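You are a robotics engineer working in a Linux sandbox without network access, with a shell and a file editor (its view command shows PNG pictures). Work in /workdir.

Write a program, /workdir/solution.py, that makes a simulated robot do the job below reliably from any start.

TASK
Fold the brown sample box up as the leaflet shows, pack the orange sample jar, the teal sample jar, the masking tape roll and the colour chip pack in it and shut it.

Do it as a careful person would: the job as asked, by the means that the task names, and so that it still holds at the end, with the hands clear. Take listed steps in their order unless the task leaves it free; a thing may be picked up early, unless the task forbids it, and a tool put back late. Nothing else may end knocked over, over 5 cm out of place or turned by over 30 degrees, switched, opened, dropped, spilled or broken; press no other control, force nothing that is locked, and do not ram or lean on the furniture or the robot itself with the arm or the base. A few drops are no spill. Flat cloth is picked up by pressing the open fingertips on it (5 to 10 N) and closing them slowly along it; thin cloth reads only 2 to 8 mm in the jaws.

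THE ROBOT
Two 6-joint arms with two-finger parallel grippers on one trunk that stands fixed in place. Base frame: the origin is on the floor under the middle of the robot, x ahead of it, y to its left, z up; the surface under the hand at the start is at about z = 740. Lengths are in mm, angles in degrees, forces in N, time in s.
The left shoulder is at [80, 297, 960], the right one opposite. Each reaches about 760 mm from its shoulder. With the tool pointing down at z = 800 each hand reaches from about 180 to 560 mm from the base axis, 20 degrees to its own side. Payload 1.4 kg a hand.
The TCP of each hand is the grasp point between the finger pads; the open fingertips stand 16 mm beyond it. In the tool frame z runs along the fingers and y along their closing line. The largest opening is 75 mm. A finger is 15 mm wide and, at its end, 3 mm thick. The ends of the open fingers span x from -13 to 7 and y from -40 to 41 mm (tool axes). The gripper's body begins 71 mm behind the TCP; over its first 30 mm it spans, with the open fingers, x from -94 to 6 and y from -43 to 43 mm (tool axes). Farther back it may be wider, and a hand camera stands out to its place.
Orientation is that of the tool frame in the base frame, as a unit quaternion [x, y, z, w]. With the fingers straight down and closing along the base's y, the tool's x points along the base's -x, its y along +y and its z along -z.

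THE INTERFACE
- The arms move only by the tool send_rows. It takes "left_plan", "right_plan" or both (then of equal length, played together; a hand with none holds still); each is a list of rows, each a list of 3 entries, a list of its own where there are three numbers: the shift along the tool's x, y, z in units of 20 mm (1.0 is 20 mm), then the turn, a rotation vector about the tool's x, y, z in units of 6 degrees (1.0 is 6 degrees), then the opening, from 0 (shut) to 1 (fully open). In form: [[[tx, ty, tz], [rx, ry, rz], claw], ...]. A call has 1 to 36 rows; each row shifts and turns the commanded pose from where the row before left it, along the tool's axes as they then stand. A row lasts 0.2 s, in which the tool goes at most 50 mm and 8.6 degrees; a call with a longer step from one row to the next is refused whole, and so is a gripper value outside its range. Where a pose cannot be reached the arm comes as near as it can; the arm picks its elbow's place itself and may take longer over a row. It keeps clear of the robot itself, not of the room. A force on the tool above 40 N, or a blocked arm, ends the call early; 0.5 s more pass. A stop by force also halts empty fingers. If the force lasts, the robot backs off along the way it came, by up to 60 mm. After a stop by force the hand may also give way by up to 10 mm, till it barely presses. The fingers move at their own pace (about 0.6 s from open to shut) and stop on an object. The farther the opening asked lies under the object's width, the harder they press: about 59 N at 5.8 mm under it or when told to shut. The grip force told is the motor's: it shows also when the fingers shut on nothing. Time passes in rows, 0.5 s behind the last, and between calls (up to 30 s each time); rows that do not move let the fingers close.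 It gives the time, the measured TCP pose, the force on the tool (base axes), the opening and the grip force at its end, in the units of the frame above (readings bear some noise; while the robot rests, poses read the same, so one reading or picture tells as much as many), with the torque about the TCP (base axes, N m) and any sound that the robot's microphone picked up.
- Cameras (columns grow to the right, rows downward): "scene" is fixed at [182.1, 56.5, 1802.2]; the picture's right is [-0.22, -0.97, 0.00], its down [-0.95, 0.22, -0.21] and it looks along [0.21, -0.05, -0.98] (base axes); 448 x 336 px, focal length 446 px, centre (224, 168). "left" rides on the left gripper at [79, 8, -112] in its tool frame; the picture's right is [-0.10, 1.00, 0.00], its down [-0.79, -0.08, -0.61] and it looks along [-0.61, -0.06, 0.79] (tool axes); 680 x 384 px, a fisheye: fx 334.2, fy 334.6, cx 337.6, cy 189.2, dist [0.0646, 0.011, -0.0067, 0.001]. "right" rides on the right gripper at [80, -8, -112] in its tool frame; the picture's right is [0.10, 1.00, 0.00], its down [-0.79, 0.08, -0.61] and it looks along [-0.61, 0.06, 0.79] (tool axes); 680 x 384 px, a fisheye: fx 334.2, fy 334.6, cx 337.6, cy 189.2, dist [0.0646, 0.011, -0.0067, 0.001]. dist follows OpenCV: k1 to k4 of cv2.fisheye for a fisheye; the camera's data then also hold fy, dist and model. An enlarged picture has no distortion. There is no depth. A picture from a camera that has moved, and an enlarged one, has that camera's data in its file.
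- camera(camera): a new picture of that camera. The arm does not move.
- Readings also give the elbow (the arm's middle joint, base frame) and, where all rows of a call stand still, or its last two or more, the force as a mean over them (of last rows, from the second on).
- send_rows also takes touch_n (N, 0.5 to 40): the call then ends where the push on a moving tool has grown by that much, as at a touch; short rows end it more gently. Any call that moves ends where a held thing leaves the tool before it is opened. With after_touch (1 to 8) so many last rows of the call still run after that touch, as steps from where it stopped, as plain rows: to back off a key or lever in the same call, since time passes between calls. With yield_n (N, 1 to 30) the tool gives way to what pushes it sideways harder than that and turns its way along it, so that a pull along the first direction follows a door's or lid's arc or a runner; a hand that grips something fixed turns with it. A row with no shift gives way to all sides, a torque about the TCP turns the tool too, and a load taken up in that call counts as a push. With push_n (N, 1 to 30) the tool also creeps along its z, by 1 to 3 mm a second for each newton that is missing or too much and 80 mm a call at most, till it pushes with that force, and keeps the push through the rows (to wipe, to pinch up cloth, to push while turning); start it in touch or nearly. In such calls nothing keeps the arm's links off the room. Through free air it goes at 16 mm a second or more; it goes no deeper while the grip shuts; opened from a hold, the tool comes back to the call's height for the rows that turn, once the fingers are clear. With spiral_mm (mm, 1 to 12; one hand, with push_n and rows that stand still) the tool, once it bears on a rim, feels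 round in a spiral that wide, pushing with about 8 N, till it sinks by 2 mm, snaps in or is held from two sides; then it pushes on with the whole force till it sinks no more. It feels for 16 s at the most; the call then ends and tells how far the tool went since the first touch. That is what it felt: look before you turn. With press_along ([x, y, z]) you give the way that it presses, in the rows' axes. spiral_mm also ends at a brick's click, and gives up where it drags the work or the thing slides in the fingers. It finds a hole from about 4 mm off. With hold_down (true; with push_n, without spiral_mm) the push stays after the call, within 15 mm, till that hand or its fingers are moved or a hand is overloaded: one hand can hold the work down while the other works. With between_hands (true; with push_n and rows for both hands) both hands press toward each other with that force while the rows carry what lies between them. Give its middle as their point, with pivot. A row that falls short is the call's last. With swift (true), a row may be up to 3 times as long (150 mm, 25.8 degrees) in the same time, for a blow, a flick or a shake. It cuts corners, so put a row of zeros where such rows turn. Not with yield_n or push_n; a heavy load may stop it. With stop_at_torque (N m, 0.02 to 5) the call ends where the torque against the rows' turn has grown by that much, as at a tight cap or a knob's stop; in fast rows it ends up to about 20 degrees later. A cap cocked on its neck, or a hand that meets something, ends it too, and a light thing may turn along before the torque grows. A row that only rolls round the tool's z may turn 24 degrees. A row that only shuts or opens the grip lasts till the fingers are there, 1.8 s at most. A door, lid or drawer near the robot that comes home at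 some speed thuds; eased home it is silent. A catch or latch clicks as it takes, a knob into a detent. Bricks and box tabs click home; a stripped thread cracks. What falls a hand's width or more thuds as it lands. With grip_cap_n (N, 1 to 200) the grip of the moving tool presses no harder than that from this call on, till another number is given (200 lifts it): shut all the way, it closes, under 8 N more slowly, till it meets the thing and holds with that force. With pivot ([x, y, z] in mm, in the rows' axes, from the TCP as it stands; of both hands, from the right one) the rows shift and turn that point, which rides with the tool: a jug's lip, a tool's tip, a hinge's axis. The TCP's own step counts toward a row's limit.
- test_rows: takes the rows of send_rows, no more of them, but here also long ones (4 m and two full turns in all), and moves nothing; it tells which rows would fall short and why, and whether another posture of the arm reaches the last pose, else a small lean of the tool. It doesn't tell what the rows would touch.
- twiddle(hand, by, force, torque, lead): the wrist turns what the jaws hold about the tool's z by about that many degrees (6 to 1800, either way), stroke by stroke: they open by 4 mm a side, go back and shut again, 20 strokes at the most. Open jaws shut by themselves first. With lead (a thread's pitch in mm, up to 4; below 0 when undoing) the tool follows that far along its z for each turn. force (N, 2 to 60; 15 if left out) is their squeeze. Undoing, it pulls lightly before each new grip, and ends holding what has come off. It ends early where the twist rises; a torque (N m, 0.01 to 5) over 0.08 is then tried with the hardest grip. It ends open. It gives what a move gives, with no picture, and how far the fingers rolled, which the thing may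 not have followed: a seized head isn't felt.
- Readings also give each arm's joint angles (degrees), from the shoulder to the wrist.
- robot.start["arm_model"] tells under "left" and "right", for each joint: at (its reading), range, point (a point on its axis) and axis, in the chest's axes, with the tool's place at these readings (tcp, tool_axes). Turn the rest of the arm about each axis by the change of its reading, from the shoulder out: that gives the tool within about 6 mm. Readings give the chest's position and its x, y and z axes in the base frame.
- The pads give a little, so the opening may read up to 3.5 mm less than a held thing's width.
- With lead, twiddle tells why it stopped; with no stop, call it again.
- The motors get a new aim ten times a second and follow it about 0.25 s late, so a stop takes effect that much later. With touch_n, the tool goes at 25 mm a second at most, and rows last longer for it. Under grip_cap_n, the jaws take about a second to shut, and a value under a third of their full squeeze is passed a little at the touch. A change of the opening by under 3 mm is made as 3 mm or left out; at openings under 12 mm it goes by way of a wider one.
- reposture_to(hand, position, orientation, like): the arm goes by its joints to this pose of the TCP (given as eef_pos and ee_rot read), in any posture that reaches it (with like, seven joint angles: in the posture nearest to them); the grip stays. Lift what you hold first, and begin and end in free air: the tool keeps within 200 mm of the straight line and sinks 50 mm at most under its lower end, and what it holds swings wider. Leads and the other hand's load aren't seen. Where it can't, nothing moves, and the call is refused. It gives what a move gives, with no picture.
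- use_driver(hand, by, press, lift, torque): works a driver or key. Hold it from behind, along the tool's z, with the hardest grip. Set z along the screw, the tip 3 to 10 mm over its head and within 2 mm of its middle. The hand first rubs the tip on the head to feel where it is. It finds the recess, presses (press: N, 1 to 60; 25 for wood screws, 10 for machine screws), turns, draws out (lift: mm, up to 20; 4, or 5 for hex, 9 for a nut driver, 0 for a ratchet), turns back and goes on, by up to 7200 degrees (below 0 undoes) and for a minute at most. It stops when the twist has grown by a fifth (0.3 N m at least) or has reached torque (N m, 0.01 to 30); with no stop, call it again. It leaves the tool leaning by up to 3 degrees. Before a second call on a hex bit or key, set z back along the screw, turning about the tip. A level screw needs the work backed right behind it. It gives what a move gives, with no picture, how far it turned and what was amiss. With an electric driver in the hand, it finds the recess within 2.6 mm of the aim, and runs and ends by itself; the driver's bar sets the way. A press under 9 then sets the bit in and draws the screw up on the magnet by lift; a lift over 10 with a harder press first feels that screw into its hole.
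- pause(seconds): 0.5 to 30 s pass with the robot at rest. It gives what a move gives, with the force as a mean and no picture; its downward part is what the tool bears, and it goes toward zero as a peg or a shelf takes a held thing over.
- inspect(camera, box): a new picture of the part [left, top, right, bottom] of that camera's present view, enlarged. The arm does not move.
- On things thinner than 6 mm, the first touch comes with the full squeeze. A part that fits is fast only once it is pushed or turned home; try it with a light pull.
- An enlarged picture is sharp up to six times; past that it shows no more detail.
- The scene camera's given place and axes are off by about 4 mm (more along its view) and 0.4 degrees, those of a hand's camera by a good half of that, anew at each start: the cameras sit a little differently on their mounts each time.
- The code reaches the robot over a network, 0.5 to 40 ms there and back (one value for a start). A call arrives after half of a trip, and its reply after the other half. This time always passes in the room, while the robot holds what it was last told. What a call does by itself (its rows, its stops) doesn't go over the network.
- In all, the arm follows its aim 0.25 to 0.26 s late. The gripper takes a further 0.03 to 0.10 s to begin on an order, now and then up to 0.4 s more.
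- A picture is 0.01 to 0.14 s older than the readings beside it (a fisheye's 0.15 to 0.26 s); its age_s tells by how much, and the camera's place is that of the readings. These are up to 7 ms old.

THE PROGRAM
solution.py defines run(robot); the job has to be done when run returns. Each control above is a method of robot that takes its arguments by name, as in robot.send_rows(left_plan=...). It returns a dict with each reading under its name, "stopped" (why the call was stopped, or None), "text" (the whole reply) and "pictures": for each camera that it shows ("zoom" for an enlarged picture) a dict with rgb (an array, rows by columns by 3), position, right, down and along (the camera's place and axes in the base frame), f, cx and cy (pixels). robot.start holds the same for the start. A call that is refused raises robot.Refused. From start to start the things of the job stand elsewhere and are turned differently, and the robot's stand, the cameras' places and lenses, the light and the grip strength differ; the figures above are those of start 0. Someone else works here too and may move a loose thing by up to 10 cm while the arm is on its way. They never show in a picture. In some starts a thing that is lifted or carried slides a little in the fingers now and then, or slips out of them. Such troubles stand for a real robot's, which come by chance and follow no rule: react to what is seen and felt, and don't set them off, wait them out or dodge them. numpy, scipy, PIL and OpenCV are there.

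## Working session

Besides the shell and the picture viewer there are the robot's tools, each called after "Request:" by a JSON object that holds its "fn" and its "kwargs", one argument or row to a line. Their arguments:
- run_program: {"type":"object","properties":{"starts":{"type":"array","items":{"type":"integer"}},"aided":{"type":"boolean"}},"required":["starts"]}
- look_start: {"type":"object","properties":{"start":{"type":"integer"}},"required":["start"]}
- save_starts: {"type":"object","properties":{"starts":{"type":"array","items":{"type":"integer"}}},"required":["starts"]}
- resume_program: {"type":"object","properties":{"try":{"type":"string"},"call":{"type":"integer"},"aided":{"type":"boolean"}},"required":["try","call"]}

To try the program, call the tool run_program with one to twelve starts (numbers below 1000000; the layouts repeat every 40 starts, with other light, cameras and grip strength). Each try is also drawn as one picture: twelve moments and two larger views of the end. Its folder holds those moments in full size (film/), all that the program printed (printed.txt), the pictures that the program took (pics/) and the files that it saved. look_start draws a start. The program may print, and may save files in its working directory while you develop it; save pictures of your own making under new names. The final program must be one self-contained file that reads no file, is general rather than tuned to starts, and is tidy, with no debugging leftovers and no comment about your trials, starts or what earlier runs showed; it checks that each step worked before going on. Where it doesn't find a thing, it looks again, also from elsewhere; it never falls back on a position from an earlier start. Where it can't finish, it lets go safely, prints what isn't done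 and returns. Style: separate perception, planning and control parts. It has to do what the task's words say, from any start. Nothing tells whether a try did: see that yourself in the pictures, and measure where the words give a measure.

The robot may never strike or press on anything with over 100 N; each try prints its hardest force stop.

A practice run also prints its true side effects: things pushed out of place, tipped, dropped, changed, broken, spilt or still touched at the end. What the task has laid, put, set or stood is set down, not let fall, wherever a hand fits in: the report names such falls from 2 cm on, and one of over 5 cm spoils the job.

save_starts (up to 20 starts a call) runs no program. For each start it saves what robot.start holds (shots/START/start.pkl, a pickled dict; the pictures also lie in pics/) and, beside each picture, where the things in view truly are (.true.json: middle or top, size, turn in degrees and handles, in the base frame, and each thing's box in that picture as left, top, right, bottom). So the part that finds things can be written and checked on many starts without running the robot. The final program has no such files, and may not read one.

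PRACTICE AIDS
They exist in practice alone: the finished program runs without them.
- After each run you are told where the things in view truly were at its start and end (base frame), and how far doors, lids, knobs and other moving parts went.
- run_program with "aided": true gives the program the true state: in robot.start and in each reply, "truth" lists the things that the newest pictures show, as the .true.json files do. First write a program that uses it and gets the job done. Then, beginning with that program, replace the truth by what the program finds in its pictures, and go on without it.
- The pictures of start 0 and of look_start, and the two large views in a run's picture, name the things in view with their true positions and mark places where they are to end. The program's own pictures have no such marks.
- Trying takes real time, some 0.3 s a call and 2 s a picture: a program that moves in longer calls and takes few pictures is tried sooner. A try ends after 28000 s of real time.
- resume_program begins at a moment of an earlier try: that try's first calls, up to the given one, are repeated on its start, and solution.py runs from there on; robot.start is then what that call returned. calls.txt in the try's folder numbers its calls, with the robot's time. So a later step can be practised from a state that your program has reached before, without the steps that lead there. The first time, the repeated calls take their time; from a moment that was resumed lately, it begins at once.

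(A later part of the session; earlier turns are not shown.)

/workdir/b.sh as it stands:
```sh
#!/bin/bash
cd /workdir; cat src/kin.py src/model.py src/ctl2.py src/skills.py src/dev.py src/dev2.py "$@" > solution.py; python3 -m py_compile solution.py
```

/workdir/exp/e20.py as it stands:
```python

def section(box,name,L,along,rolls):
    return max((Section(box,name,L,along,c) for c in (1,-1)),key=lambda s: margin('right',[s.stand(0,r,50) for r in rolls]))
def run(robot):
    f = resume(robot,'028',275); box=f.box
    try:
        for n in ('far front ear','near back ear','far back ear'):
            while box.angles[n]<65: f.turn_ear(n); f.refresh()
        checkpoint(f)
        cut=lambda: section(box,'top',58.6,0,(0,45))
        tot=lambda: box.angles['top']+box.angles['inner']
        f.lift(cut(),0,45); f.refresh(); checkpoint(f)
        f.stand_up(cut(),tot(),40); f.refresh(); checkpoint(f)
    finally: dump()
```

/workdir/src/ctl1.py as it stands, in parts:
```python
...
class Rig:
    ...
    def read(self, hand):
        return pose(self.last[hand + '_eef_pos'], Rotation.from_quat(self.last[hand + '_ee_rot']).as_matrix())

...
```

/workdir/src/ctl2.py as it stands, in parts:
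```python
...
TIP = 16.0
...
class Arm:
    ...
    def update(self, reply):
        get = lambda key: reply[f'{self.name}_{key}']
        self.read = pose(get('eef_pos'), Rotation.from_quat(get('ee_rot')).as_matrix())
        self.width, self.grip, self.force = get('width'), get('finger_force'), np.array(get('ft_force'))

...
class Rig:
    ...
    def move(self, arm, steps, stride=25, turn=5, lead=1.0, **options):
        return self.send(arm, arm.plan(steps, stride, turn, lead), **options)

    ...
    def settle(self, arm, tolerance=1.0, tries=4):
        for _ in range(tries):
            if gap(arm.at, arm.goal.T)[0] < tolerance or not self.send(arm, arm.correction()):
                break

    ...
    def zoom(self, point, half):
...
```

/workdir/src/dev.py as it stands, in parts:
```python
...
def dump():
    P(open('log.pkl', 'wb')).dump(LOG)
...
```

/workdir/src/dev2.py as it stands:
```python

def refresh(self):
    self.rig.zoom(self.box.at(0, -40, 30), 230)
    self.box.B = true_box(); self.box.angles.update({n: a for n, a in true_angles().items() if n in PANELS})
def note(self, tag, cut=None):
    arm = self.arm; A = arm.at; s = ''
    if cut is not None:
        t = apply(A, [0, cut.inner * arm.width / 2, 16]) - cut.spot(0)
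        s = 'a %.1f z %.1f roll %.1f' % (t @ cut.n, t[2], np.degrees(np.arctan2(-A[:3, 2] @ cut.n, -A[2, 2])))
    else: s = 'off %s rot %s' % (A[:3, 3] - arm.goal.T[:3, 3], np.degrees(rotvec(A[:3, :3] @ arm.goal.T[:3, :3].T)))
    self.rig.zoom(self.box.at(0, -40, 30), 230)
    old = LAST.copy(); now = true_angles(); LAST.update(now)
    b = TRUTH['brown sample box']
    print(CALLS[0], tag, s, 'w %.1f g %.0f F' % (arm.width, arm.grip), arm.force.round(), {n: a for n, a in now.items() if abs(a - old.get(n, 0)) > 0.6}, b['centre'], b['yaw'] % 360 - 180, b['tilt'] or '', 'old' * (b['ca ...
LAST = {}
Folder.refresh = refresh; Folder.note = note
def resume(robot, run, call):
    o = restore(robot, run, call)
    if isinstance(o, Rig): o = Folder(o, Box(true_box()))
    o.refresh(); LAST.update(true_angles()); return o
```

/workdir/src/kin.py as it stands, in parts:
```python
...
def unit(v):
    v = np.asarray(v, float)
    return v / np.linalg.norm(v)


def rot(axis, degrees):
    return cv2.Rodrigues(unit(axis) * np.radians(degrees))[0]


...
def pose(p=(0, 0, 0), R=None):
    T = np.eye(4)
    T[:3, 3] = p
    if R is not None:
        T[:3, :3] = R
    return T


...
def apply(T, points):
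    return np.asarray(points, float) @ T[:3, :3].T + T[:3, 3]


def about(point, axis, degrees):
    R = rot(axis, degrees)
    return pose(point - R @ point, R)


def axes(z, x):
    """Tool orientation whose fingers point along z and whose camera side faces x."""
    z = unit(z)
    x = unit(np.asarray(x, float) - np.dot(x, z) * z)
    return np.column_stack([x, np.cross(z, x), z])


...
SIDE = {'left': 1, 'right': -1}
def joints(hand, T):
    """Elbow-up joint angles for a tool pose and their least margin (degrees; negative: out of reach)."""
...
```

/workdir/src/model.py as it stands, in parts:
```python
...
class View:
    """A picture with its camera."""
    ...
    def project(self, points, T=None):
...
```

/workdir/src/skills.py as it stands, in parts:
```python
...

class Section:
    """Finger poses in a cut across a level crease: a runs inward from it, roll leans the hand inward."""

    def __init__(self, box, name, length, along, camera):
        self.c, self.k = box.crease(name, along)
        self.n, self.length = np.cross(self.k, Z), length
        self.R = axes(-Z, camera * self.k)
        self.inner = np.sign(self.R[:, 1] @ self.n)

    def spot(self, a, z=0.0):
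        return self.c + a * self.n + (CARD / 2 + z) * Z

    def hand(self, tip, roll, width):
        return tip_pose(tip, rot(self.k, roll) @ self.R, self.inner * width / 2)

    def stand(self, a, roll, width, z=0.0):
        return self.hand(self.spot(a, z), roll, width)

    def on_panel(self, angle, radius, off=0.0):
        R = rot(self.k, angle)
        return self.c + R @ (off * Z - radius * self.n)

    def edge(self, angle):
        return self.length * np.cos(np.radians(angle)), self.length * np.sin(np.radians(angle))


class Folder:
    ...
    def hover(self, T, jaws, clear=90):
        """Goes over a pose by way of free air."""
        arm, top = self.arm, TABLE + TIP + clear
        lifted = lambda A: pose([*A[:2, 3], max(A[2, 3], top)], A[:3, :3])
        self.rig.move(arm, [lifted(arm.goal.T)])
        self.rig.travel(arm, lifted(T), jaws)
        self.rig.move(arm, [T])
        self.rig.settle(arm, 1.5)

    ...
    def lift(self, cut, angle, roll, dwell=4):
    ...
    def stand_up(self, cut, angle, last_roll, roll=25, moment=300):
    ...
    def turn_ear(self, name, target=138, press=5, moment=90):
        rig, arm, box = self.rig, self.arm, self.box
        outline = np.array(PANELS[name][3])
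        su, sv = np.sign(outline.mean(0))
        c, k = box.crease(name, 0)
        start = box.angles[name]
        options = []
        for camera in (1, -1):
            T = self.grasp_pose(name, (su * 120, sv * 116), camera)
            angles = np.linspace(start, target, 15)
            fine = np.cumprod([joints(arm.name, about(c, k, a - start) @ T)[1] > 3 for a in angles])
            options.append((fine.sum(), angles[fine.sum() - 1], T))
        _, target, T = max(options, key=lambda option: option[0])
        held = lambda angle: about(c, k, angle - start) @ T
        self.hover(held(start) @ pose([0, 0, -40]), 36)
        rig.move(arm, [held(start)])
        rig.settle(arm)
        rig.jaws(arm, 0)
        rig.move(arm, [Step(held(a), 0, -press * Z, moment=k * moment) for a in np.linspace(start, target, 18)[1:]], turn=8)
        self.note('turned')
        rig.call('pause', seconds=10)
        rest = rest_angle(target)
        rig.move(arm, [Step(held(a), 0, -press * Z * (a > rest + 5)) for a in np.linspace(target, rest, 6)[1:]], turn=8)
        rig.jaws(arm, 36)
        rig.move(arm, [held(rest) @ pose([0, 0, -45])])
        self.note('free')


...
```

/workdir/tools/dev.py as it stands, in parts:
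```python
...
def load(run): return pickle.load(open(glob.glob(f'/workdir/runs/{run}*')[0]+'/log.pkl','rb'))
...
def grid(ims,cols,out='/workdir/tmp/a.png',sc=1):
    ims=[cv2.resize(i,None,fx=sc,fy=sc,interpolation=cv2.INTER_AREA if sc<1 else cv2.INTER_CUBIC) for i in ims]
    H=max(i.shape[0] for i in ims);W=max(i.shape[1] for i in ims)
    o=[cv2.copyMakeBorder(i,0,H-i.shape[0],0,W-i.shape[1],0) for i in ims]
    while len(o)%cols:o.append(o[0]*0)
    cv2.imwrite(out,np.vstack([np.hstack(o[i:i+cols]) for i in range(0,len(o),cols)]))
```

Request:
{"fn": "resume_program", "kwargs": {
  "try": "028_start17",
  "call": 275,
  "aided": true
}}

```text
start 17: the program crashed; ended at 513 s after 2 calls; force stops 0; side effects: none; picture: runs/030_start17/film.png
truly, at the start (base frame, mm): brown sample box middle [404.0, -114.0, 741.0], turned -171.0 degrees; orange sample jar middle [305.0, 228.0, 759.0], turned -87.0 degrees; brown sample box inside top [404.0, -115.0, 743.0], turned -171.0 degrees; teal sample jar middle [309.0, 152.0, 759.0], turned -87.0 degrees; masking tape roll middle [395.0, 231.0, 753.0], turned -177.0 degrees; colour chip pack middle [399.0, 155.0, 753.0], turned -87.0 degrees; brown sample box right front ear middle [270.0, -21.0, 741.0], turned to -0.0 degrees (shut 90.0, open 0.0); picking tray middle [355.0, 193.0, 747.0], turned -87.0 degrees; brown sample box right side middle [287.0, -132.0, 741.0], turned to -0.0 degrees (shut 90.0, open 0.0); brown sample box front wall middle [386.0, -2.0, 741.0], turned to -0.0 degrees (shut 90.0, open 0.0); brown sample box wall top middle [382.0, 28.0, 741.0], turned to 0.0 degrees (shut 90.0, open 0.0); brown sample box inner wall middle [377.0, 57.0, 741.0], turned to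 0.0 degrees (shut 90.0, open 0.0); folded teal t-shirt middle [364.0, 478.0, 792.0], turned -90.0 degrees; brown sample box right back ear middle [305.0, -243.0, 741.0], turned to 0.0 degrees (shut 90.0, open 0.0); folded teal t-shirt middle [377.0, 477.0, 771.0], turned -89.0 degrees; folded teal t-shirt middle [368.0, 480.0, 750.0], turned -91.0 degrees
truly, at the end (base frame, mm): brown sample box middle [355.0, -167.0, 742.0], turned 177.0 degrees; orange sample jar middle [305.0, 228.0, 759.0], turned -87.0 degrees; brown sample box inside top [355.0, -168.0, 743.0], turned 177.0 degrees; teal sample jar middle [309.0, 152.0, 759.0], turned -87.0 degrees; masking tape roll middle [395.0, 231.0, 753.0], turned -177.0 degrees; colour chip pack middle [399.0, 155.0, 753.0], turned -87.0 degrees; brown sample box right front ear middle [293.0, -76.0, 772.0], turned to 80.6 degrees (shut 90.0, open 0.0); brown sample box right side middle [259.0, -162.0, 768.0], turned to 81.9 degrees (shut 90.0, open 0.0); brown sample box front wall middle [360.0, -54.0, 742.0], turned to 0.2 degrees (shut 90.0, open 0.0); brown sample box wall top middle [362.0, -24.0, 742.0], turned to 0.0 degrees (shut 90.0, open 0.0); brown sample box inner wall middle [363.0, 6.0, 742.0], turned to 0.0 degrees (shut 90.0, open 0.0); picking tray middle [355.0, 193.0, 747.0], turned -87.0 degrees; brown sample box left front ear middle [456.0, -59.0, 768.0], turned to -1.1 degrees (shut 90.0, open 0.0); brown sample box left side middle [450.0, -171.0, 768.0], turned to 81.3 degrees (shut 90.0, open 0.0); brown sample box right back ear middle [254.0, -274.0, 768.0], turned to 0.6 degrees (shut 90.0, open 0.0); brown sample box back wall middle [349.0, -280.0, 742.0], turned to -0.1 degrees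 (shut 90.0, open 0.0)
truly, parts that move: brown sample box right front ear turns from 90 (shut) to 0 (open) degrees: -0 at the start, -0 to 80.6 on the way, 80.6 at the end; brown sample box right side turns from 90 (shut) to 0 (open) degrees: -0 at the start, -0 to 81.9 on the way, 81.9 at the end; brown sample box front wall turns from 90 (shut) to 0 (open) degrees: -0 at the start, -0 to 0.2 on the way, 0.2 at the end; brown sample box wall top turns from 90 (shut) to 0 (open) degrees: 0 at the start, 0 to 0 on the way, 0 at the end; brown sample box inner wall turns from 90 (shut) to 0 (open) degrees: 0 at the start, 0 to 0 on the way, 0 at the end; brown sample box right back ear turns from 90 (shut) to 0 (open) degrees: 0 at the start, 0 to 0.6 on the way, 0.6 at the end; brown sample box left front ear turns from 90 (shut) to 0 (open) degrees: -1.1 at the start, -1.1 to -1.1 on the way, -1.1 at the end; brown sample box left side turns from 90 (shut) to 0 (open) degrees: 81.3 at the start, 81.3 to 81.3 on the way, 81.3 at the end
Traceback (most recent call last):
  File "solution.py", line 641, in run
    while box.angles[n]<65: f.turn_ear(n); f.refresh()
                            ~~~~~~~~~~^^^
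  File "solution.py", line 537, in turn_ear
    self.hover(held(start) @ pose([0, 0, -40]), 36)
    ~~~~~~~~~~^^^^^^^^^^^^^^^^^^^^^^^^^^^^^^^^^^^^^
  File "solution.py", line 424, in hover
    self.rig.travel(arm, lifted(T), jaws)
    ~~~~~~~~~~~~~~~^^^^^^^^^^^^^^^^^^^^^^
  File "solution.py", line 339, in travel
    return self.move(arm, steps, stride=40, turn=8)
           ~~~~~~~~~^^^^^^^^^^^^^^^^^^^^^^^^^^^^^^^
  File "solution.py", line 327, in move
    return self.send(arm, arm.plan(steps, stride, turn, lead), **options)
                          ~~~~~~~~^^^^^^^^^^^^^^^^^^^^^^^^^^^
  File "solution.py", line 260, in plan
    raise Failure(f'the {self.name} arm cannot reach {step.T[:3, 3].round()} {q.round()}')
<run_path>.Failure: the right arm cannot reach [448. -52. 854.] [ 35.  68.  28.  89.  86. -40.]
```

```bash
cd /workdir && cat > tmp/r.py <<'EOF'
exec(open('/workdir/tools/dev.py').read())
for cam,cn in ((-X,'cam->base'),(Y,'side'),(X,'cam out')):
  print(cn)
  for tilt in (-30,-20,-10,0,10,20,30,45):
    o=[]
    for z in (756,780,810,850,900,950,1000):
        ok=[r for r in range(100,800,5) if (lambda q:min(88-abs(q[0][3]), q[0][2]-16, 118-q[0][1], q[1] if cn!='cam out' else 9)>1.5)(joints('right',pose([60+r,-300,z],rot(Y,-tilt)@axes(-Z,cam))))]
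        o.append('%d:%s'%(z,(ok[0],ok[-1]) if ok else None))
    print('  tilt',tilt,*o)
EOF
python3 tmp/r.py; python3 - <<'EOF'
import json,glob
for i in range(40):
    T={}
    for f in glob.glob(f'/workdir/shots/{i}/pics/*.true.json'):
        t=json.load(open(f))
        for x in (t if isinstance(t,list) else t.get('things',t)): T.setdefault(x['name'],x)
    b=T.get('brown sample box'); tr=T.get('picking tray'); sh=T.get('folded teal t-shirt')
    print(i, b and (b['centre'][:2],b['yaw']%360-180), 'tray',tr and (tr['centre'][:2],tr['yaw']), 'edge', sh and sh['centre'][0]-217)
EOF
```

```text
cam->base
  tilt -30 756:(100, 350) 780:(100, 345) 810:(100, 330) 850:(100, 305) 900:(100, 255) 950:(100, 135) 1000:None
  tilt -20 756:(100, 400) 780:(100, 395) 810:(100, 385) 850:(100, 365) 900:(100, 320) 950:(100, 245) 1000:None
  tilt -10 756:(100, 445) 780:(100, 445) 810:(100, 435) 850:(100, 420) 900:(100, 390) 950:(100, 335) 1000:None
  tilt 0 756:(100, 485) 780:(100, 485) 810:(100, 480) 850:(100, 470) 900:(100, 450) 950:(100, 410) 1000:(105, 340)
  tilt 10 756:(105, 530) 780:(100, 525) 810:(100, 520) 850:(100, 510) 900:(100, 495) 950:(100, 470) 1000:(100, 430)
  tilt 20 756:(145, 570) 780:(130, 570) 810:(100, 565) 850:(100, 555) 900:(100, 540) 950:(100, 515) 1000:(100, 490)
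  tilt 30 756:(190, 610) 780:(180, 610) 810:(150, 605) 850:(100, 600) 900:(100, 585) 950:(100, 565) 1000:(100, 535)
  tilt 45 756:(255, 670) 780:(250, 670) 810:(235, 665) 850:(140, 660) 900:(115, 650) 950:(100, 635) 1000:(100, 610)
side
  tilt -30 756:(100, 380) 780:(100, 370) 810:(100, 355) 850:(100, 325) 900:(100, 255) 950:None 1000:None
  tilt -20 756:(100, 440) 780:(100, 430) 810:(100, 420) 850:(100, 395) 900:(100, 345) 950:(120, 240) 1000:None
  tilt -10 756:(100, 485) 780:(100, 485) 810:(100, 475) 850:(100, 460) 900:(100, 425) 950:(100, 365) 1000:None
  tilt 0 756:(100, 530) 780:(100, 525) 810:(100, 520) 850:(100, 510) 900:(100, 490) 950:(100, 450) 1000:(145, 385)
  tilt 10 756:(140, 570) 780:(125, 570) 810:(100, 565) 850:(100, 555) 900:(100, 540) 950:(100, 520) 1000:(110, 480)
  tilt 20 756:(185, 610) 780:(175, 610) 810:(140, 605) 850:(100, 600) 900:(100, 585) 950:(100, 565) 1000:(100, 535)
  tilt 30 756:(225, 650) 780:(220, 650) 810:(205, 645) 850:(100, 640) 900:(100, 625) 950:(100, 610) 1000:(110, 585)
  tilt 45 756:(270, 700) 780:(275, 700) 810:(275, 700) 850:(100, 695) 900:(100, 685) 950:(120, 675) 1000:(130, 655)
cam out
  tilt -30 756:(100, 410) 780:(100, 400) 810:(100, 380) 850:(100, 340) 900:(110, 240) 950:None 1000:None
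  tilt -20 756:(100, 475) 780:(100, 470) 810:(100, 455) 850:(100, 425) 900:(100, 365) 950:None 1000:None
  tilt -10 756:(100, 530) 780:(100, 530) 810:(100, 520) 850:(100, 500) 900:(100, 460) 950:(150, 395) 1000:None
  tilt 0 756:(100, 575) 780:(100, 575) 810:(100, 570) 850:(100, 560) 900:(100, 535) 950:(125, 500) 1000:(195, 430)
  tilt 10 756:(100, 620) 780:(100, 615) 810:(100, 610) 850:(100, 605) 900:(100, 590) 950:(115, 570) 1000:(155, 530)
  tilt 20 756:(130, 655) 780:(120, 655) 810:(110, 655) 850:(100, 645) 900:(100, 635) 950:(110, 615) 1000:(130, 590)
  tilt 30 756:(100, 690) 780:(100, 690) 810:(100, 690) 850:(100, 685) 900:(125, 675) 950:(125, 660) 1000:(125, 640)
  tilt 45 756:(100, 730) 780:(100, 735) 810:(100, 735) 850:(100, 735) 900:(100, 730) 950:(150, 720) 1000:(150, 705)
0 ([478.0, -85.0], 25.0) tray ([482.0, 263.0], -90.0) edge 197.0
1 ([389.0, -294.0], 19.0) tray None edge 197.0
2 ([454.0, -108.0], -6.0) tray ([473.0, 209.0], -94.0) edge 297.0
3 ([326.0, -279.0], -3.0) tray ([335.0, 110.0], -92.0) edge None
4 ([468.0, -188.0], -4.0) tray ([419.0, 177.0], -95.0) edge 247.0
5 ([521.0, -169.0], -13.0) tray None edge 347.0
6 ([419.0, -106.0], 6.0) tray ([376.0, 213.0], -76.0) edge None
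7 ([455.0, -166.0], 18.0) tray None edge 297.0
8 ([350.0, -208.0], 26.0) tray ([370.0, 141.0], -79.0) edge 197.0
9 ([432.0, -161.0], 20.0) tray None edge 297.0
10 ([484.0, -261.0], 19.0) tray ([535.0, 49.0], -96.0) edge None
11 ([372.0, -251.0], 3.0) tray ([402.0, 78.0], -86.0) edge 197.0
12 ([488.0, -213.0], 5.0) tray None edge 347.0
13 ([294.0, -129.0], 7.0) tray ([360.0, 178.0], -86.0) edge None
14 ([449.0, -163.0], 21.0) tray None edge 247.0
15 ([446.0, -169.0], -7.0) tray None edge 297.0
16 ([423.0, -177.0], 13.0) tray ([430.0, 182.0], -100.0) edge 197.0
17 ([404.0, -114.0], 9.0) tray ([355.0, 193.0], -87.0) edge 147.0
18 ([348.0, -145.0], 29.0) tray ([400.0, 170.0], -87.0) edge None
19 ([432.0, -148.0], -1.0) tray None edge 197.0
20 ([290.0, -302.0], 21.0) tray None edge 147.0
21 ([396.0, -242.0], -23.0) tray None edge 197.0
22 ([435.0, -171.0], -14.0) tray None edge 247.0
23 ([381.0, -243.0], 16.0) tray None edge 197.0
24 ([518.0, -185.0], -3.0) tray ([478.0, 132.0], -84.0) edge 297.0
25 ([427.0, -257.0], 3.0) tray ([383.0, 85.0], -85.0) edge 197.0
26 ([404.0, -240.0], -8.0) tray None edge 247.0
27 ([437.0, -205.0], 7.0) tray ([418.0, 120.0], -68.0) edge 247.0
28 ([358.0, -108.0], 5.0) tray ([419.0, 188.0], -103.0) edge 147.0
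29 ([472.0, -229.0], 15.0) tray ([496.0, 88.0], -102.0) edge 297.0
30 ([528.0, -240.0], -23.0) tray None edge 297.0
31 ([369.0, -204.0], 16.0) tray ([417.0, 111.0], -88.0) edge None
32 ([399.0, -224.0], 6.0) tray None edge 197.0
33 ([386.0, -114.0], 13.0) tray None edge 197.0
34 ([512.0, -189.0], -7.0) tray None edge 297.0
35 ([460.0, -199.0], 0.0) tray None edge 247.0
36 ([465.0, -118.0], 6.0) tray None edge 297.0
37 ([344.0, -171.0], 34.0) tray ([404.0, 142.0], -86.0) edge None
38 ([419.0, -127.0], -9.0) tray ([425.0, 218.0], -79.0) edge 247.0
39 ([379.0, -160.0], 3.0) tray ([461.0, 186.0], -104.0) edge 247.0
```

```bash
cd /workdir && python3 - <<'EOF'
s=open('/workdir/src/skills.py').read()
s=s.replace('''class Section:''','''def eased(hand, T, room=3):
    """The pose, leant away from the shoulder about the fingertips as far as reaching it takes."""
    tip = apply(T, [0, 0, TIP])
    across = np.cross(tip - [60, 300 * SIDE[hand], 0], Z)
    for lean in range(0, 50, 2):
        leant = about(tip, across, lean) @ T
        if joints(hand, leant)[1] > room:
            return leant
    return T


class Section:''')
s=s.replace("lifted = lambda A: pose([*A[:2, 3], max(A[2, 3], top)], A[:3, :3])","lifted = lambda A: eased(arm.name, pose([*A[:2, 3], max(A[2, 3], top)], A[:3, :3]))")
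s=s.replace("        self.rig.move(arm, [T])\n        self.rig.settle(arm, 1.5)","        self.rig.move(arm, [eased(arm.name, T, 1)])\n        self.rig.settle(arm, 1.5)")
s=s.replace("rig.move(arm, [held(rest) @ pose([0, 0, -45])])","rig.move(arm, [eased(arm.name, held(rest) @ pose([0, 0, -45]))])")
open('/workdir/src/skills.py','w').write(s)
EOF
./b.sh exp/e20.py
```

```text
(no output)
```

Request:
{"fn": "resume_program", "kwargs": {
  "try": "028_start17",
  "call": 275,
  "aided": true
}}

```text
start 17: the program crashed; ended at 707 s after 120 calls; force stops 0; side effects: none; picture: runs/031_start17/film.png
truly, at the start (base frame, mm): brown sample box middle [404.0, -114.0, 741.0], turned -171.0 degrees; orange sample jar middle [305.0, 228.0, 759.0], turned -87.0 degrees; brown sample box inside top [404.0, -115.0, 743.0], turned -171.0 degrees; teal sample jar middle [309.0, 152.0, 759.0], turned -87.0 degrees; masking tape roll middle [395.0, 231.0, 753.0], turned -177.0 degrees; colour chip pack middle [399.0, 155.0, 753.0], turned -87.0 degrees; brown sample box right front ear middle [270.0, -21.0, 741.0], turned to -0.0 degrees (shut 90.0, open 0.0); picking tray middle [355.0, 193.0, 747.0], turned -87.0 degrees; brown sample box right side middle [287.0, -132.0, 741.0], turned to -0.0 degrees (shut 90.0, open 0.0); brown sample box front wall middle [386.0, -2.0, 741.0], turned to -0.0 degrees (shut 90.0, open 0.0); brown sample box wall top middle [382.0, 28.0, 741.0], turned to 0.0 degrees (shut 90.0, open 0.0); brown sample box inner wall middle [377.0, 57.0, 741.0], turned to 0.0 degrees (shut 90.0, open 0.0); folded teal t-shirt middle [364.0, 478.0, 792.0], turned -90.0 degrees; brown sample box right back ear middle [305.0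, -243.0, 741.0], turned to 0.0 degrees (shut 90.0, open 0.0); folded teal t-shirt middle [377.0, 477.0, 771.0], turned -89.0 degrees; folded teal t-shirt middle [368.0, 480.0, 750.0], turned -91.0 degrees
truly, at the end (base frame, mm): brown sample box middle [377.0, -168.0, 742.0], turned 177.0 degrees; orange sample jar middle [305.0, 228.0, 759.0], turned -87.0 degrees; brown sample box inside top [376.0, -170.0, 743.0], turned 177.0 degrees; teal sample jar middle [309.0, 152.0, 759.0], turned -87.0 degrees; masking tape roll middle [395.0, 231.0, 753.0], turned -177.0 degrees; colour chip pack middle [399.0, 155.0, 753.0], turned -87.0 degrees; brown sample box inner wall middle [385.0, -15.0, 767.0], turned to 68.3 degrees (shut 90.0, open 0.0); brown sample box wall top middle [385.0, -25.0, 742.0], turned to 5.6 degrees (shut 90.0, open 0.0); brown sample box front wall middle [383.0, -55.0, 742.0], turned to 0.0 degrees (shut 90.0, open 0.0); brown sample box left front ear middle [455.0, -84.0, 776.0], turned to 78.7 degrees (shut 90.0, open 0.0); brown sample box right front ear middle [315.0, -76.0, 772.0], turned to 79.6 degrees (shut 90.0, open 0.0); picking tray middle [355.0, 193.0, 747.0], turned -87.0 degrees; brown sample box left side middle [477.0, -174.0, 766.0], turned to 69.4 degrees (shut 90.0, open 0.0); brown sample box right side middle [281.0, -163.0, 768.0], turned to 81.9 degrees (shut 90.0, open 0.0); brown sample box right back ear middle [305.0, -253.0, 772.0], turned to 79.7 degrees (shut 90.0, open 0.0); brown sample box left back ear middle [446.0, -264.0, 776.0], turned to 72.7 degrees (shut 90.0, open 0.0)
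truly, parts that move: brown sample box right front ear turns from 90 (shut) to 0 (open) degrees: -0 at the start, -0 to 80.6 on the way, 79.6 at the end; brown sample box right side turns from 90 (shut) to 0 (open) degrees: -0 at the start, -0 to 82 on the way, 81.9 at the end; brown sample box front wall turns from 90 (shut) to 0 (open) degrees: -0 at the start, -0.1 to 0.3 on the way, 0 at the end; brown sample box wall top turns from 90 (shut) to 0 (open) degrees: 0 at the start, 0 to 16.5 on the way, 5.6 at the end; brown sample box inner wall turns from 90 (shut) to 0 (open) degrees: 0 at the start, 0 to 116.3 on the way, 68.3 at the end; brown sample box right back ear turns from 90 (shut) to 0 (open) degrees: 0 at the start, 0 to 136.1 on the way, 79.7 at the end; brown sample box left front ear turns from 90 (shut) to 0 (open) degrees: -1.1 at the start, -1.9 to 133.3 on the way, 78.7 at the end; brown sample box left side turns from 90 (shut) to 0 (open) degrees: 81.3 at the start, 65.8 to 81.3 on the way, 69.4 at the end
 [ 3.5  1.7 -2. ] rot [ 0.  -0.6 -0.3] w 36.1 g 0 F [ 2.  1. -1.] {'far': 78.5, 'far front ear': 75.7} [371.0, -180.0, 742.0] 6.0  
330 turned off [-0.6 -0.9  1.1] rot [ 0.3  0.3 -0.5] w 2.3 g 57 F [2. 2. 3.] {'near back ear': 135.3} [367.0, -177.0, 742.0] 8.0  
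335 free off [8.7 2.  3.3] rot [ 0.3 -1.7 -0.2] w 36.1 g 0 F [ 0.  0. -2.] {'near back ear': 80.7} [367.0, -176.0, 742.0] 8.0  
348 turned off [-10.8   1.5   0.6] rot [1.5 2.6 2. ] w 2.3 g 58 F [2. 1. 4.] {'far': 75.1, 'far back ear': 123.8} [370.0, -150.0, 741.0] -4.0  
353 free off [ 1.7  2.6 -7. ] rot [ 0.8 -0.1 -0.2] w 36.1 g 0 F [ 0. -0. -2.] {'far': 76.5, 'far back ear': 73.6} [378.0, -155.0, 742.0] -2.0  
CHECKPOINT 354 
366 seated a -1.7 z -2.0 roll -2.4 w 55.9 g 11 F [-2.  0. 17.] {} [378.0, -156.0, 742.0] -2.0  
368 levered a -0.2 z -1.8 roll 43.5 w 52.8 g 0 F [-1.  2. 19.] {'top': 2.2, 'inner': 3.4, 'far': 68.9, 'far front ear': 132.9} [378.0, -156.0, 742.0] -2.0  
371 free a 2.0 z 52.7 roll 1.4 w 74.9 g 0 F [-6. -5.  1.] {'far': 65.8, 'far front ear': 79.2} [377.0, -162.0, 742.0] -3.0  
CHECKPOINT 372 
386 seated a -2.6 z -1.9 roll -1.9 w 55.9 g 13 F [-0.  1. 16.] {} [378.0, -162.0, 742.0] -3.0  
388 levered a -1.1 z -0.9 roll 23.9 w 54.3 g 6 F [ 1.  3. 16.] {'top': 16.5, 'inner': 18.2, 'far': 69.5, 'far front ear': 88.4} [378.0, -162.0, 742.0] -3.0  
390 clamped a 14.3 z 42.0 roll 26.7 w 1.9 g 57 F [ 4.  3. -0.] {'top': 13.8, 'inner': 102.4, 'far front ear': 78.7} [375.0, -162.0, 742.0] -2.0  
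393 over a 32.1 z 34.8 roll 39.6 w 1.9 g 57 F [1. 0. 4.] {'top': 13.0, 'inner': 116.3} [371.0, -171.0, 742.0] -3.0  
Traceback (most recent call last):
  File "solution.py", line 657, in run
    f.stand_up(cut(),tot(),40); f.refresh(); checkpoint(f)
    ~~~~~~~~~~^^^^^^^^^^^^^^^^
  File "solution.py", line 489, in stand_up
    rig.move(arm, [held(rest, 45)])
    ~~~~~~~~^^^^^^^^^^^^^^^^^^^^^^^
  File "solution.py", line 327, in move
    return self.send(arm, arm.plan(steps, stride, turn, lead), **options)
                          ~~~~~~~~^^^^^^^^^^^^^^^^^^^^^^^^^^^
  File "solution.py", line 260, in plan
    raise Failure(f'the {self.name} arm cannot reach {step.T[:3, 3].round()} {q.round()}')
<run_path>.Failure: the right arm cannot reach [386.   1. 850.] [42. 65. 35. 89. 99. 46.]
```

```bash
cd /workdir
cat runs/031*/printed.txt | cut -c1-220 | head -20
```

```text
291 turned off [-4.5 -2.6 -8.3] rot [-0.8  1.  -0. ] w 1.9 g 57 F [4. 4. 1.] {'far': 79.3, 'far front ear': 54.0} [352.0, -174.0, 742.0] 1.0  
296 free off [ 4.   3.6 -0.3] rot [ 0.8 -0.5 -0.2] w 36.1 g 0 F [ 1.  1. -1.] {'far front ear': 26.2} [360.0, -166.0, 742.0] -1.0  
312 turned off [-4.7 -3.2  0.5] rot [-1.   0.9 -0. ] w 1.9 g 57 F [-4. -1.  2.] {'far': 77.8, 'far front ear': 129.3} [367.0, -184.0, 742.0] 7.0  
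317 free off [ 3.5  1.7 -2. ] rot [ 0.  -0.6 -0.3] w 36.1 g 0 F [ 2.  1. -1.] {'far': 78.5, 'far front ear': 75.7} [371.0, -180.0, 742.0] 6.0  
330 turned off [-0.6 -0.9  1.1] rot [ 0.3  0.3 -0.5] w 2.3 g 57 F [2. 2. 3.] {'near back ear': 135.3} [367.0, -177.0, 742.0] 8.0  
335 free off [8.7 2.  3.3] rot [ 0.3 -1.7 -0.2] w 36.1 g 0 F [ 0.  0. -2.] {'near back ear': 80.7} [367.0, -176.0, 742.0] 8.0  
348 turned off [-10.8   1.5   0.6] rot [1.5 2.6 2. ] w 2.3 g 58 F [2. 1. 4.] {'far': 75.1, 'far back ear': 123.8} [370.0, -150.0, 741.0] -4.0  
353 free off [ 1.7  2.6 -7. ] rot [ 0.8 -0.1 -0.2] w 36.1 g 0 F [ 0. -0. -2.] {'far': 76.5, 'far back ear': 73.6} [378.0, -155.0, 742.0] -2.0  
CHECKPOINT 354 
366 seated a -1.7 z -2.0 roll -2.4 w 55.9 g 11 F [-2.  0. 17.] {} [378.0, -156.0, 742.0] -2.0  
368 levered a -0.2 z -1.8 roll 43.5 w 52.8 g 0 F [-1.  2. 19.] {'top': 2.2, 'inner': 3.4, 'far': 68.9, 'far front ear': 132.9} [378.0, -156.0, 742.0] -2.0  
371 free a 2.0 z 52.7 roll 1.4 w 74.9 g 0 F [-6. -5.  1.] {'far': 65.8, 'far front ear': 79.2} [377.0, -162.0, 742.0] -3.0  
CHECKPOINT 372 
386 seated a -2.6 z -1.9 roll -1.9 w 55.9 g 13 F [-0.  1. 16.] {} [378.0, -162.0, 742.0] -3.0  
388 levered a -1.1 z -0.9 roll 23.9 w 54.3 g 6 F [ 1.  3. 16.] {'top': 16.5, 'inner': 18.2, 'far': 69.5, 'far front ear': 88.4} [378.0, -162.0, 742.0] -3.0  
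390 clamped a 14.3 z 42.0 roll 26.7 w 1.9 g 57 F [ 4.  3. -0.] {'top': 13.8, 'inner': 102.4, 'far front ear': 78.7} [375.0, -162.0, 742.0] -2.0  
393 over a 32.1 z 34.8 roll 39.6 w 1.9 g 57 F [1. 0. 4.] {'top': 13.0, 'inner': 116.3} [371.0, -171.0, 742.0] -3.0  
Traceback (most recent call last):
```

View /workdir/runs/031_start17/film.png

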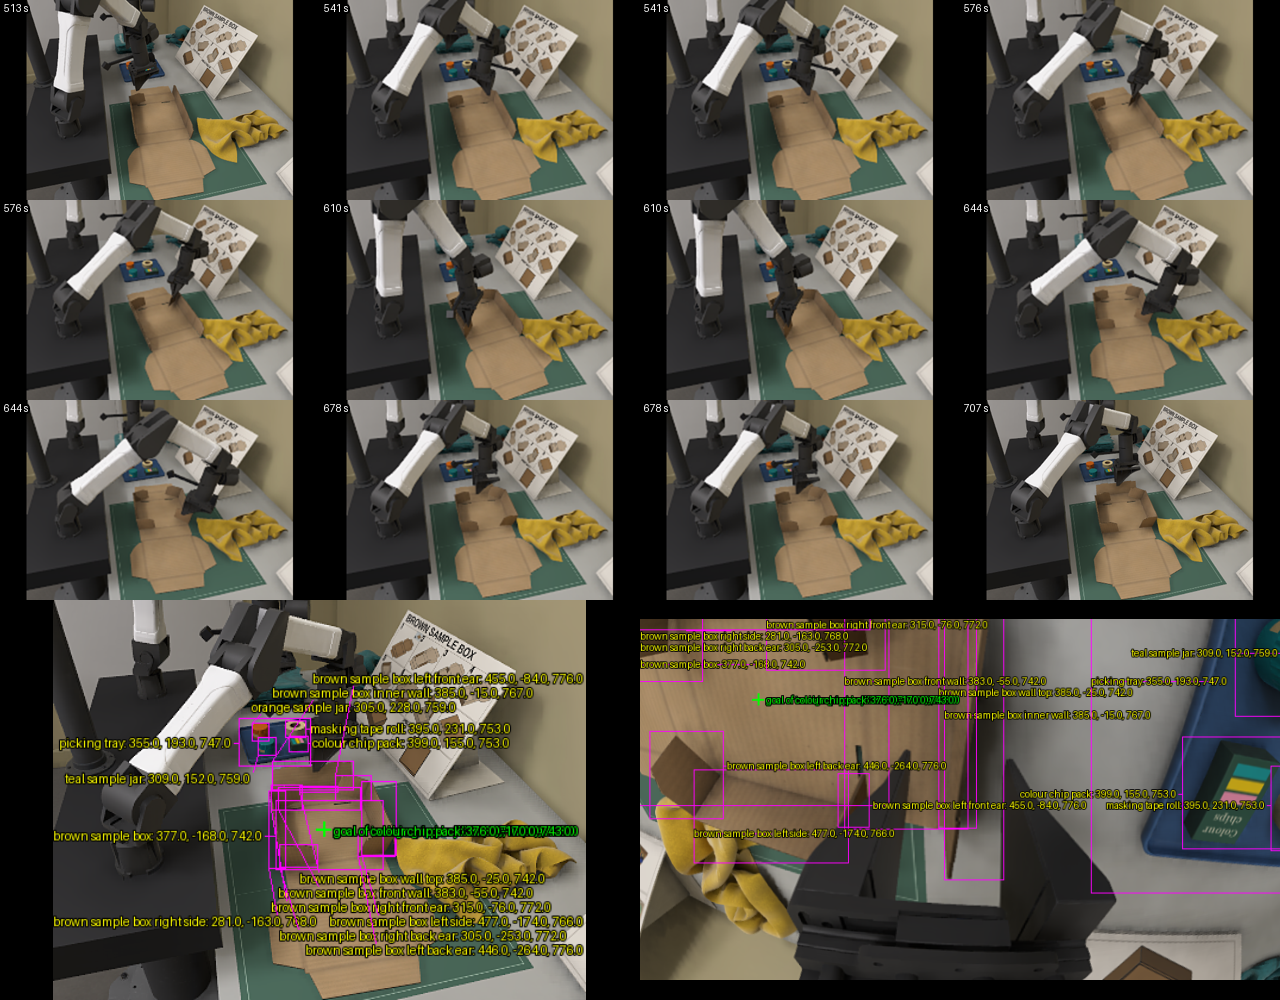

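```bash
cd /workdir && cat > exp/e21.py <<'EOF'

def run(robot):
    f = resume(robot,'031',354); g=f.rig; arm=f.arm
    p=np.array([330,-260,900.]); d=unit(p+[0,0,60]-g.scene.T[:3,3]); print(g.scene.T[:3,3],d)
    out=[]
    for k,(side,w) in enumerate(((np.cross(Z,d),75),(-d,75),(-d,0))):
        R=axes(-Z+d*d[2],side)
        if joints('right',pose(p,R))[1]<0: R=axes(-Z+d*d[2],-side)
        print(joints('right',pose(p,R)))
        try: f.hover(pose(p,R),w)
        except Failure as e: print(e); continue
        v=g.zoom(apply(arm.at,[-20,0,-80]),190); out.append((v.__dict__,arm.at))
    pickle.dump(out,open('sil.pkl','wb'))
EOF
./b.sh exp/e21.py
```

```text
(no output)
```

Request:
{"fn": "resume_program", "kwargs": {
  "try": "031_start17",
  "call": 354,
  "aided": true
}}

```text
start 17: the program ran to its end; ended at 661 s after 15 calls; force stops 0; side effects: none; picture: runs/032_start17/film.png
truly, at the start (base frame, mm): brown sample box middle [404.0, -114.0, 741.0], turned -171.0 degrees; orange sample jar middle [305.0, 228.0, 759.0], turned -87.0 degrees; brown sample box inside top [404.0, -115.0, 743.0], turned -171.0 degrees; teal sample jar middle [309.0, 152.0, 759.0], turned -87.0 degrees; masking tape roll middle [395.0, 231.0, 753.0], turned -177.0 degrees; colour chip pack middle [399.0, 155.0, 753.0], turned -87.0 degrees; brown sample box right front ear middle [270.0, -21.0, 741.0], turned to -0.0 degrees (shut 90.0, open 0.0); picking tray middle [355.0, 193.0, 747.0], turned -87.0 degrees; brown sample box right side middle [287.0, -132.0, 741.0], turned to -0.0 degrees (shut 90.0, open 0.0); brown sample box front wall middle [386.0, -2.0, 741.0], turned to -0.0 degrees (shut 90.0, open 0.0); brown sample box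 wall top middle [382.0, 28.0, 741.0], turned to 0.0 degrees (shut 90.0, open 0.0); brown sample box inner wall middle [377.0, 57.0, 741.0], turned to 0.0 degrees (shut 90.0, open 0.0); folded teal t-shirt middle [364.0, 478.0, 792.0], turned -90.0 degrees; brown sample box right back ear middle [305.0, -243.0, 741.0], turned to 0.0 degrees (shut 90.0, open 0.0); folded teal t-shirt middle [377.0, 477.0, 771.0], turned -89.0 degrees; folded teal t-shirt middle [368.0, 480.0, 750.0], turned -91.0 degrees
truly, at the end (base frame, mm): brown sample box middle [378.0, -155.0, 742.0], turned 178.0 degrees; orange sample jar middle [305.0, 228.0, 759.0], turned -87.0 degrees; brown sample box inside top [378.0, -157.0, 743.0], turned 178.0 degrees; teal sample jar middle [309.0, 152.0, 759.0], turned -87.0 degrees; masking tape roll middle [395.0, 231.0, 753.0], turned -177.0 degrees; colour chip pack middle [399.0, 155.0, 753.0], turned -87.0 degrees; brown sample box right back ear middle [308.0, -241.0, 772.0], turned to 80.4 degrees (shut 90.0, open 0.0); brown sample box back wall middle [374.0, -269.0, 742.0], turned to -0.1 degrees (shut 90.0, open 0.0); picking tray middle [355.0, 193.0, 747.0], turned -87.0 degrees; brown sample box left back ear middle [445.0, -249.0, 774.0], turned to 73.6 degrees (shut 90.0, open 0.0); brown sample box right side middle [283.0, -152.0, 768.0], turned to 81.9 degrees (shut 90.0, open 0.0); brown sample box lid middle [370.0, -376.0, 741.0], turned to 0.1 degrees (shut 90.0, open 0.0); brown sample box right lid wing middle [262.0, -376.0, 742.0], turned to 0.4 degrees (shut 90.0, open 0.0); brown sample box left side middle [476.0, -159.0, 767.0], turned to 76.5 degrees (shut 90.0, open 0.0); brown sample box right front ear middle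 [315.0, -65.0, 772.0], turned to 80.3 degrees (shut 90.0, open 0.0); brown sample box left lid wing middle [477.0, -384.0, 742.0], turned to 0.4 degrees (shut 90.0, open 0.0)
truly, parts that move: brown sample box right front ear turns from 90 (shut) to 0 (open) degrees: -0 at the start, -0 to 80.6 on the way, 80.3 at the end; brown sample box right side turns from 90 (shut) to 0 (open) degrees: -0 at the start, -0 to 82 on the way, 81.9 at the end; brown sample box front wall turns from 90 (shut) to 0 (open) degrees: -0 at the start, -0 to 0.2 on the way, 0 at the end; brown sample box wall top turns from 90 (shut) to 0 (open) degrees: 0 at the start, 0 to 0 on the way, -0 at the end; brown sample box inner wall turns from 90 (shut) to 0 (open) degrees: 0 at the start, 0 to 0 on the way, 0 at the end; brown sample box right back ear turns from 90 (shut) to 0 (open) degrees: 0 at the start, 0 to 136.1 on the way, 80.4 at the end; brown sample box left front ear turns from 90 (shut) to 0 (open) degrees: -1.1 at the start, -1.9 to 129.5 on the way, 75.7 at the end; brown sample box left side turns from 90 (shut) to 0 (open) degrees: 81.3 at the start, 74.9 to 81.3 on the way, 76.5 at the end
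[ 196.  -877.5 1366.4] [ 0.2  0.8 -0.5]
(array([ 19.7,  26.8,  96.8,  75.2, 117.3,  36.5]), np.float64(12.83950090872625))
(array([ 28.9,  27.3, 102.4,  73.3, 114. , -43.9]), np.float64(14.744348930162019))
(array([ 28.9,  27.3, 102.4,  73.3, 114. , -43.9]), np.float64(14.744348930162019))
```

```bash
cd /workdir && cat > tmp/s.py <<'EOF'
exec(open('/workdir/tools/dev.py').read())
out=pickle.load(open(glob.glob('runs/032*')[0]+'/sil.pkl','rb')); ims=[]
for k,(d,T) in enumerate(out):
    v=View.__new__(View); v.__dict__.update(d)
    sc=2; a,z=np.meshgrid(np.arange(-130,170,1/sc),np.arange(-220,40,1/sc))
    if k: a=a-20
    P=np.stack([a,0*a,z],-1) if k==0 else np.stack([0*a-30,a,z],-1)
    px=v.project(apply(T,P)).astype('f'); im=cv2.remap(v.rgb[:,:,::-1].copy(),px[...,0],px[...,1],cv2.INTER_CUBIC)
    im=(255*(im/255.)**0.6).astype('u1')
    for t in range(-220,180,20):
        x=int((t-a[0,0])*sc); y=int((t+220)*sc)
        cv2.line(im,(x,0),(x,600),(0,255,255) if t==0 else (120,160,120),1); cv2.line(im,(0,y),(600,y),(0,255,255) if t==0 else (120,160,120),1)
        if t%40==0: cv2.putText(im,str(t),(x+1,10),0,.35,(0,0,255)); cv2.putText(im,str(t),(0,y-2),0,.35,(0,0,255))
    ims.append(im)
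grid(ims,3)
EOF
python3 tmp/s.py
```

```text
(no output)
```

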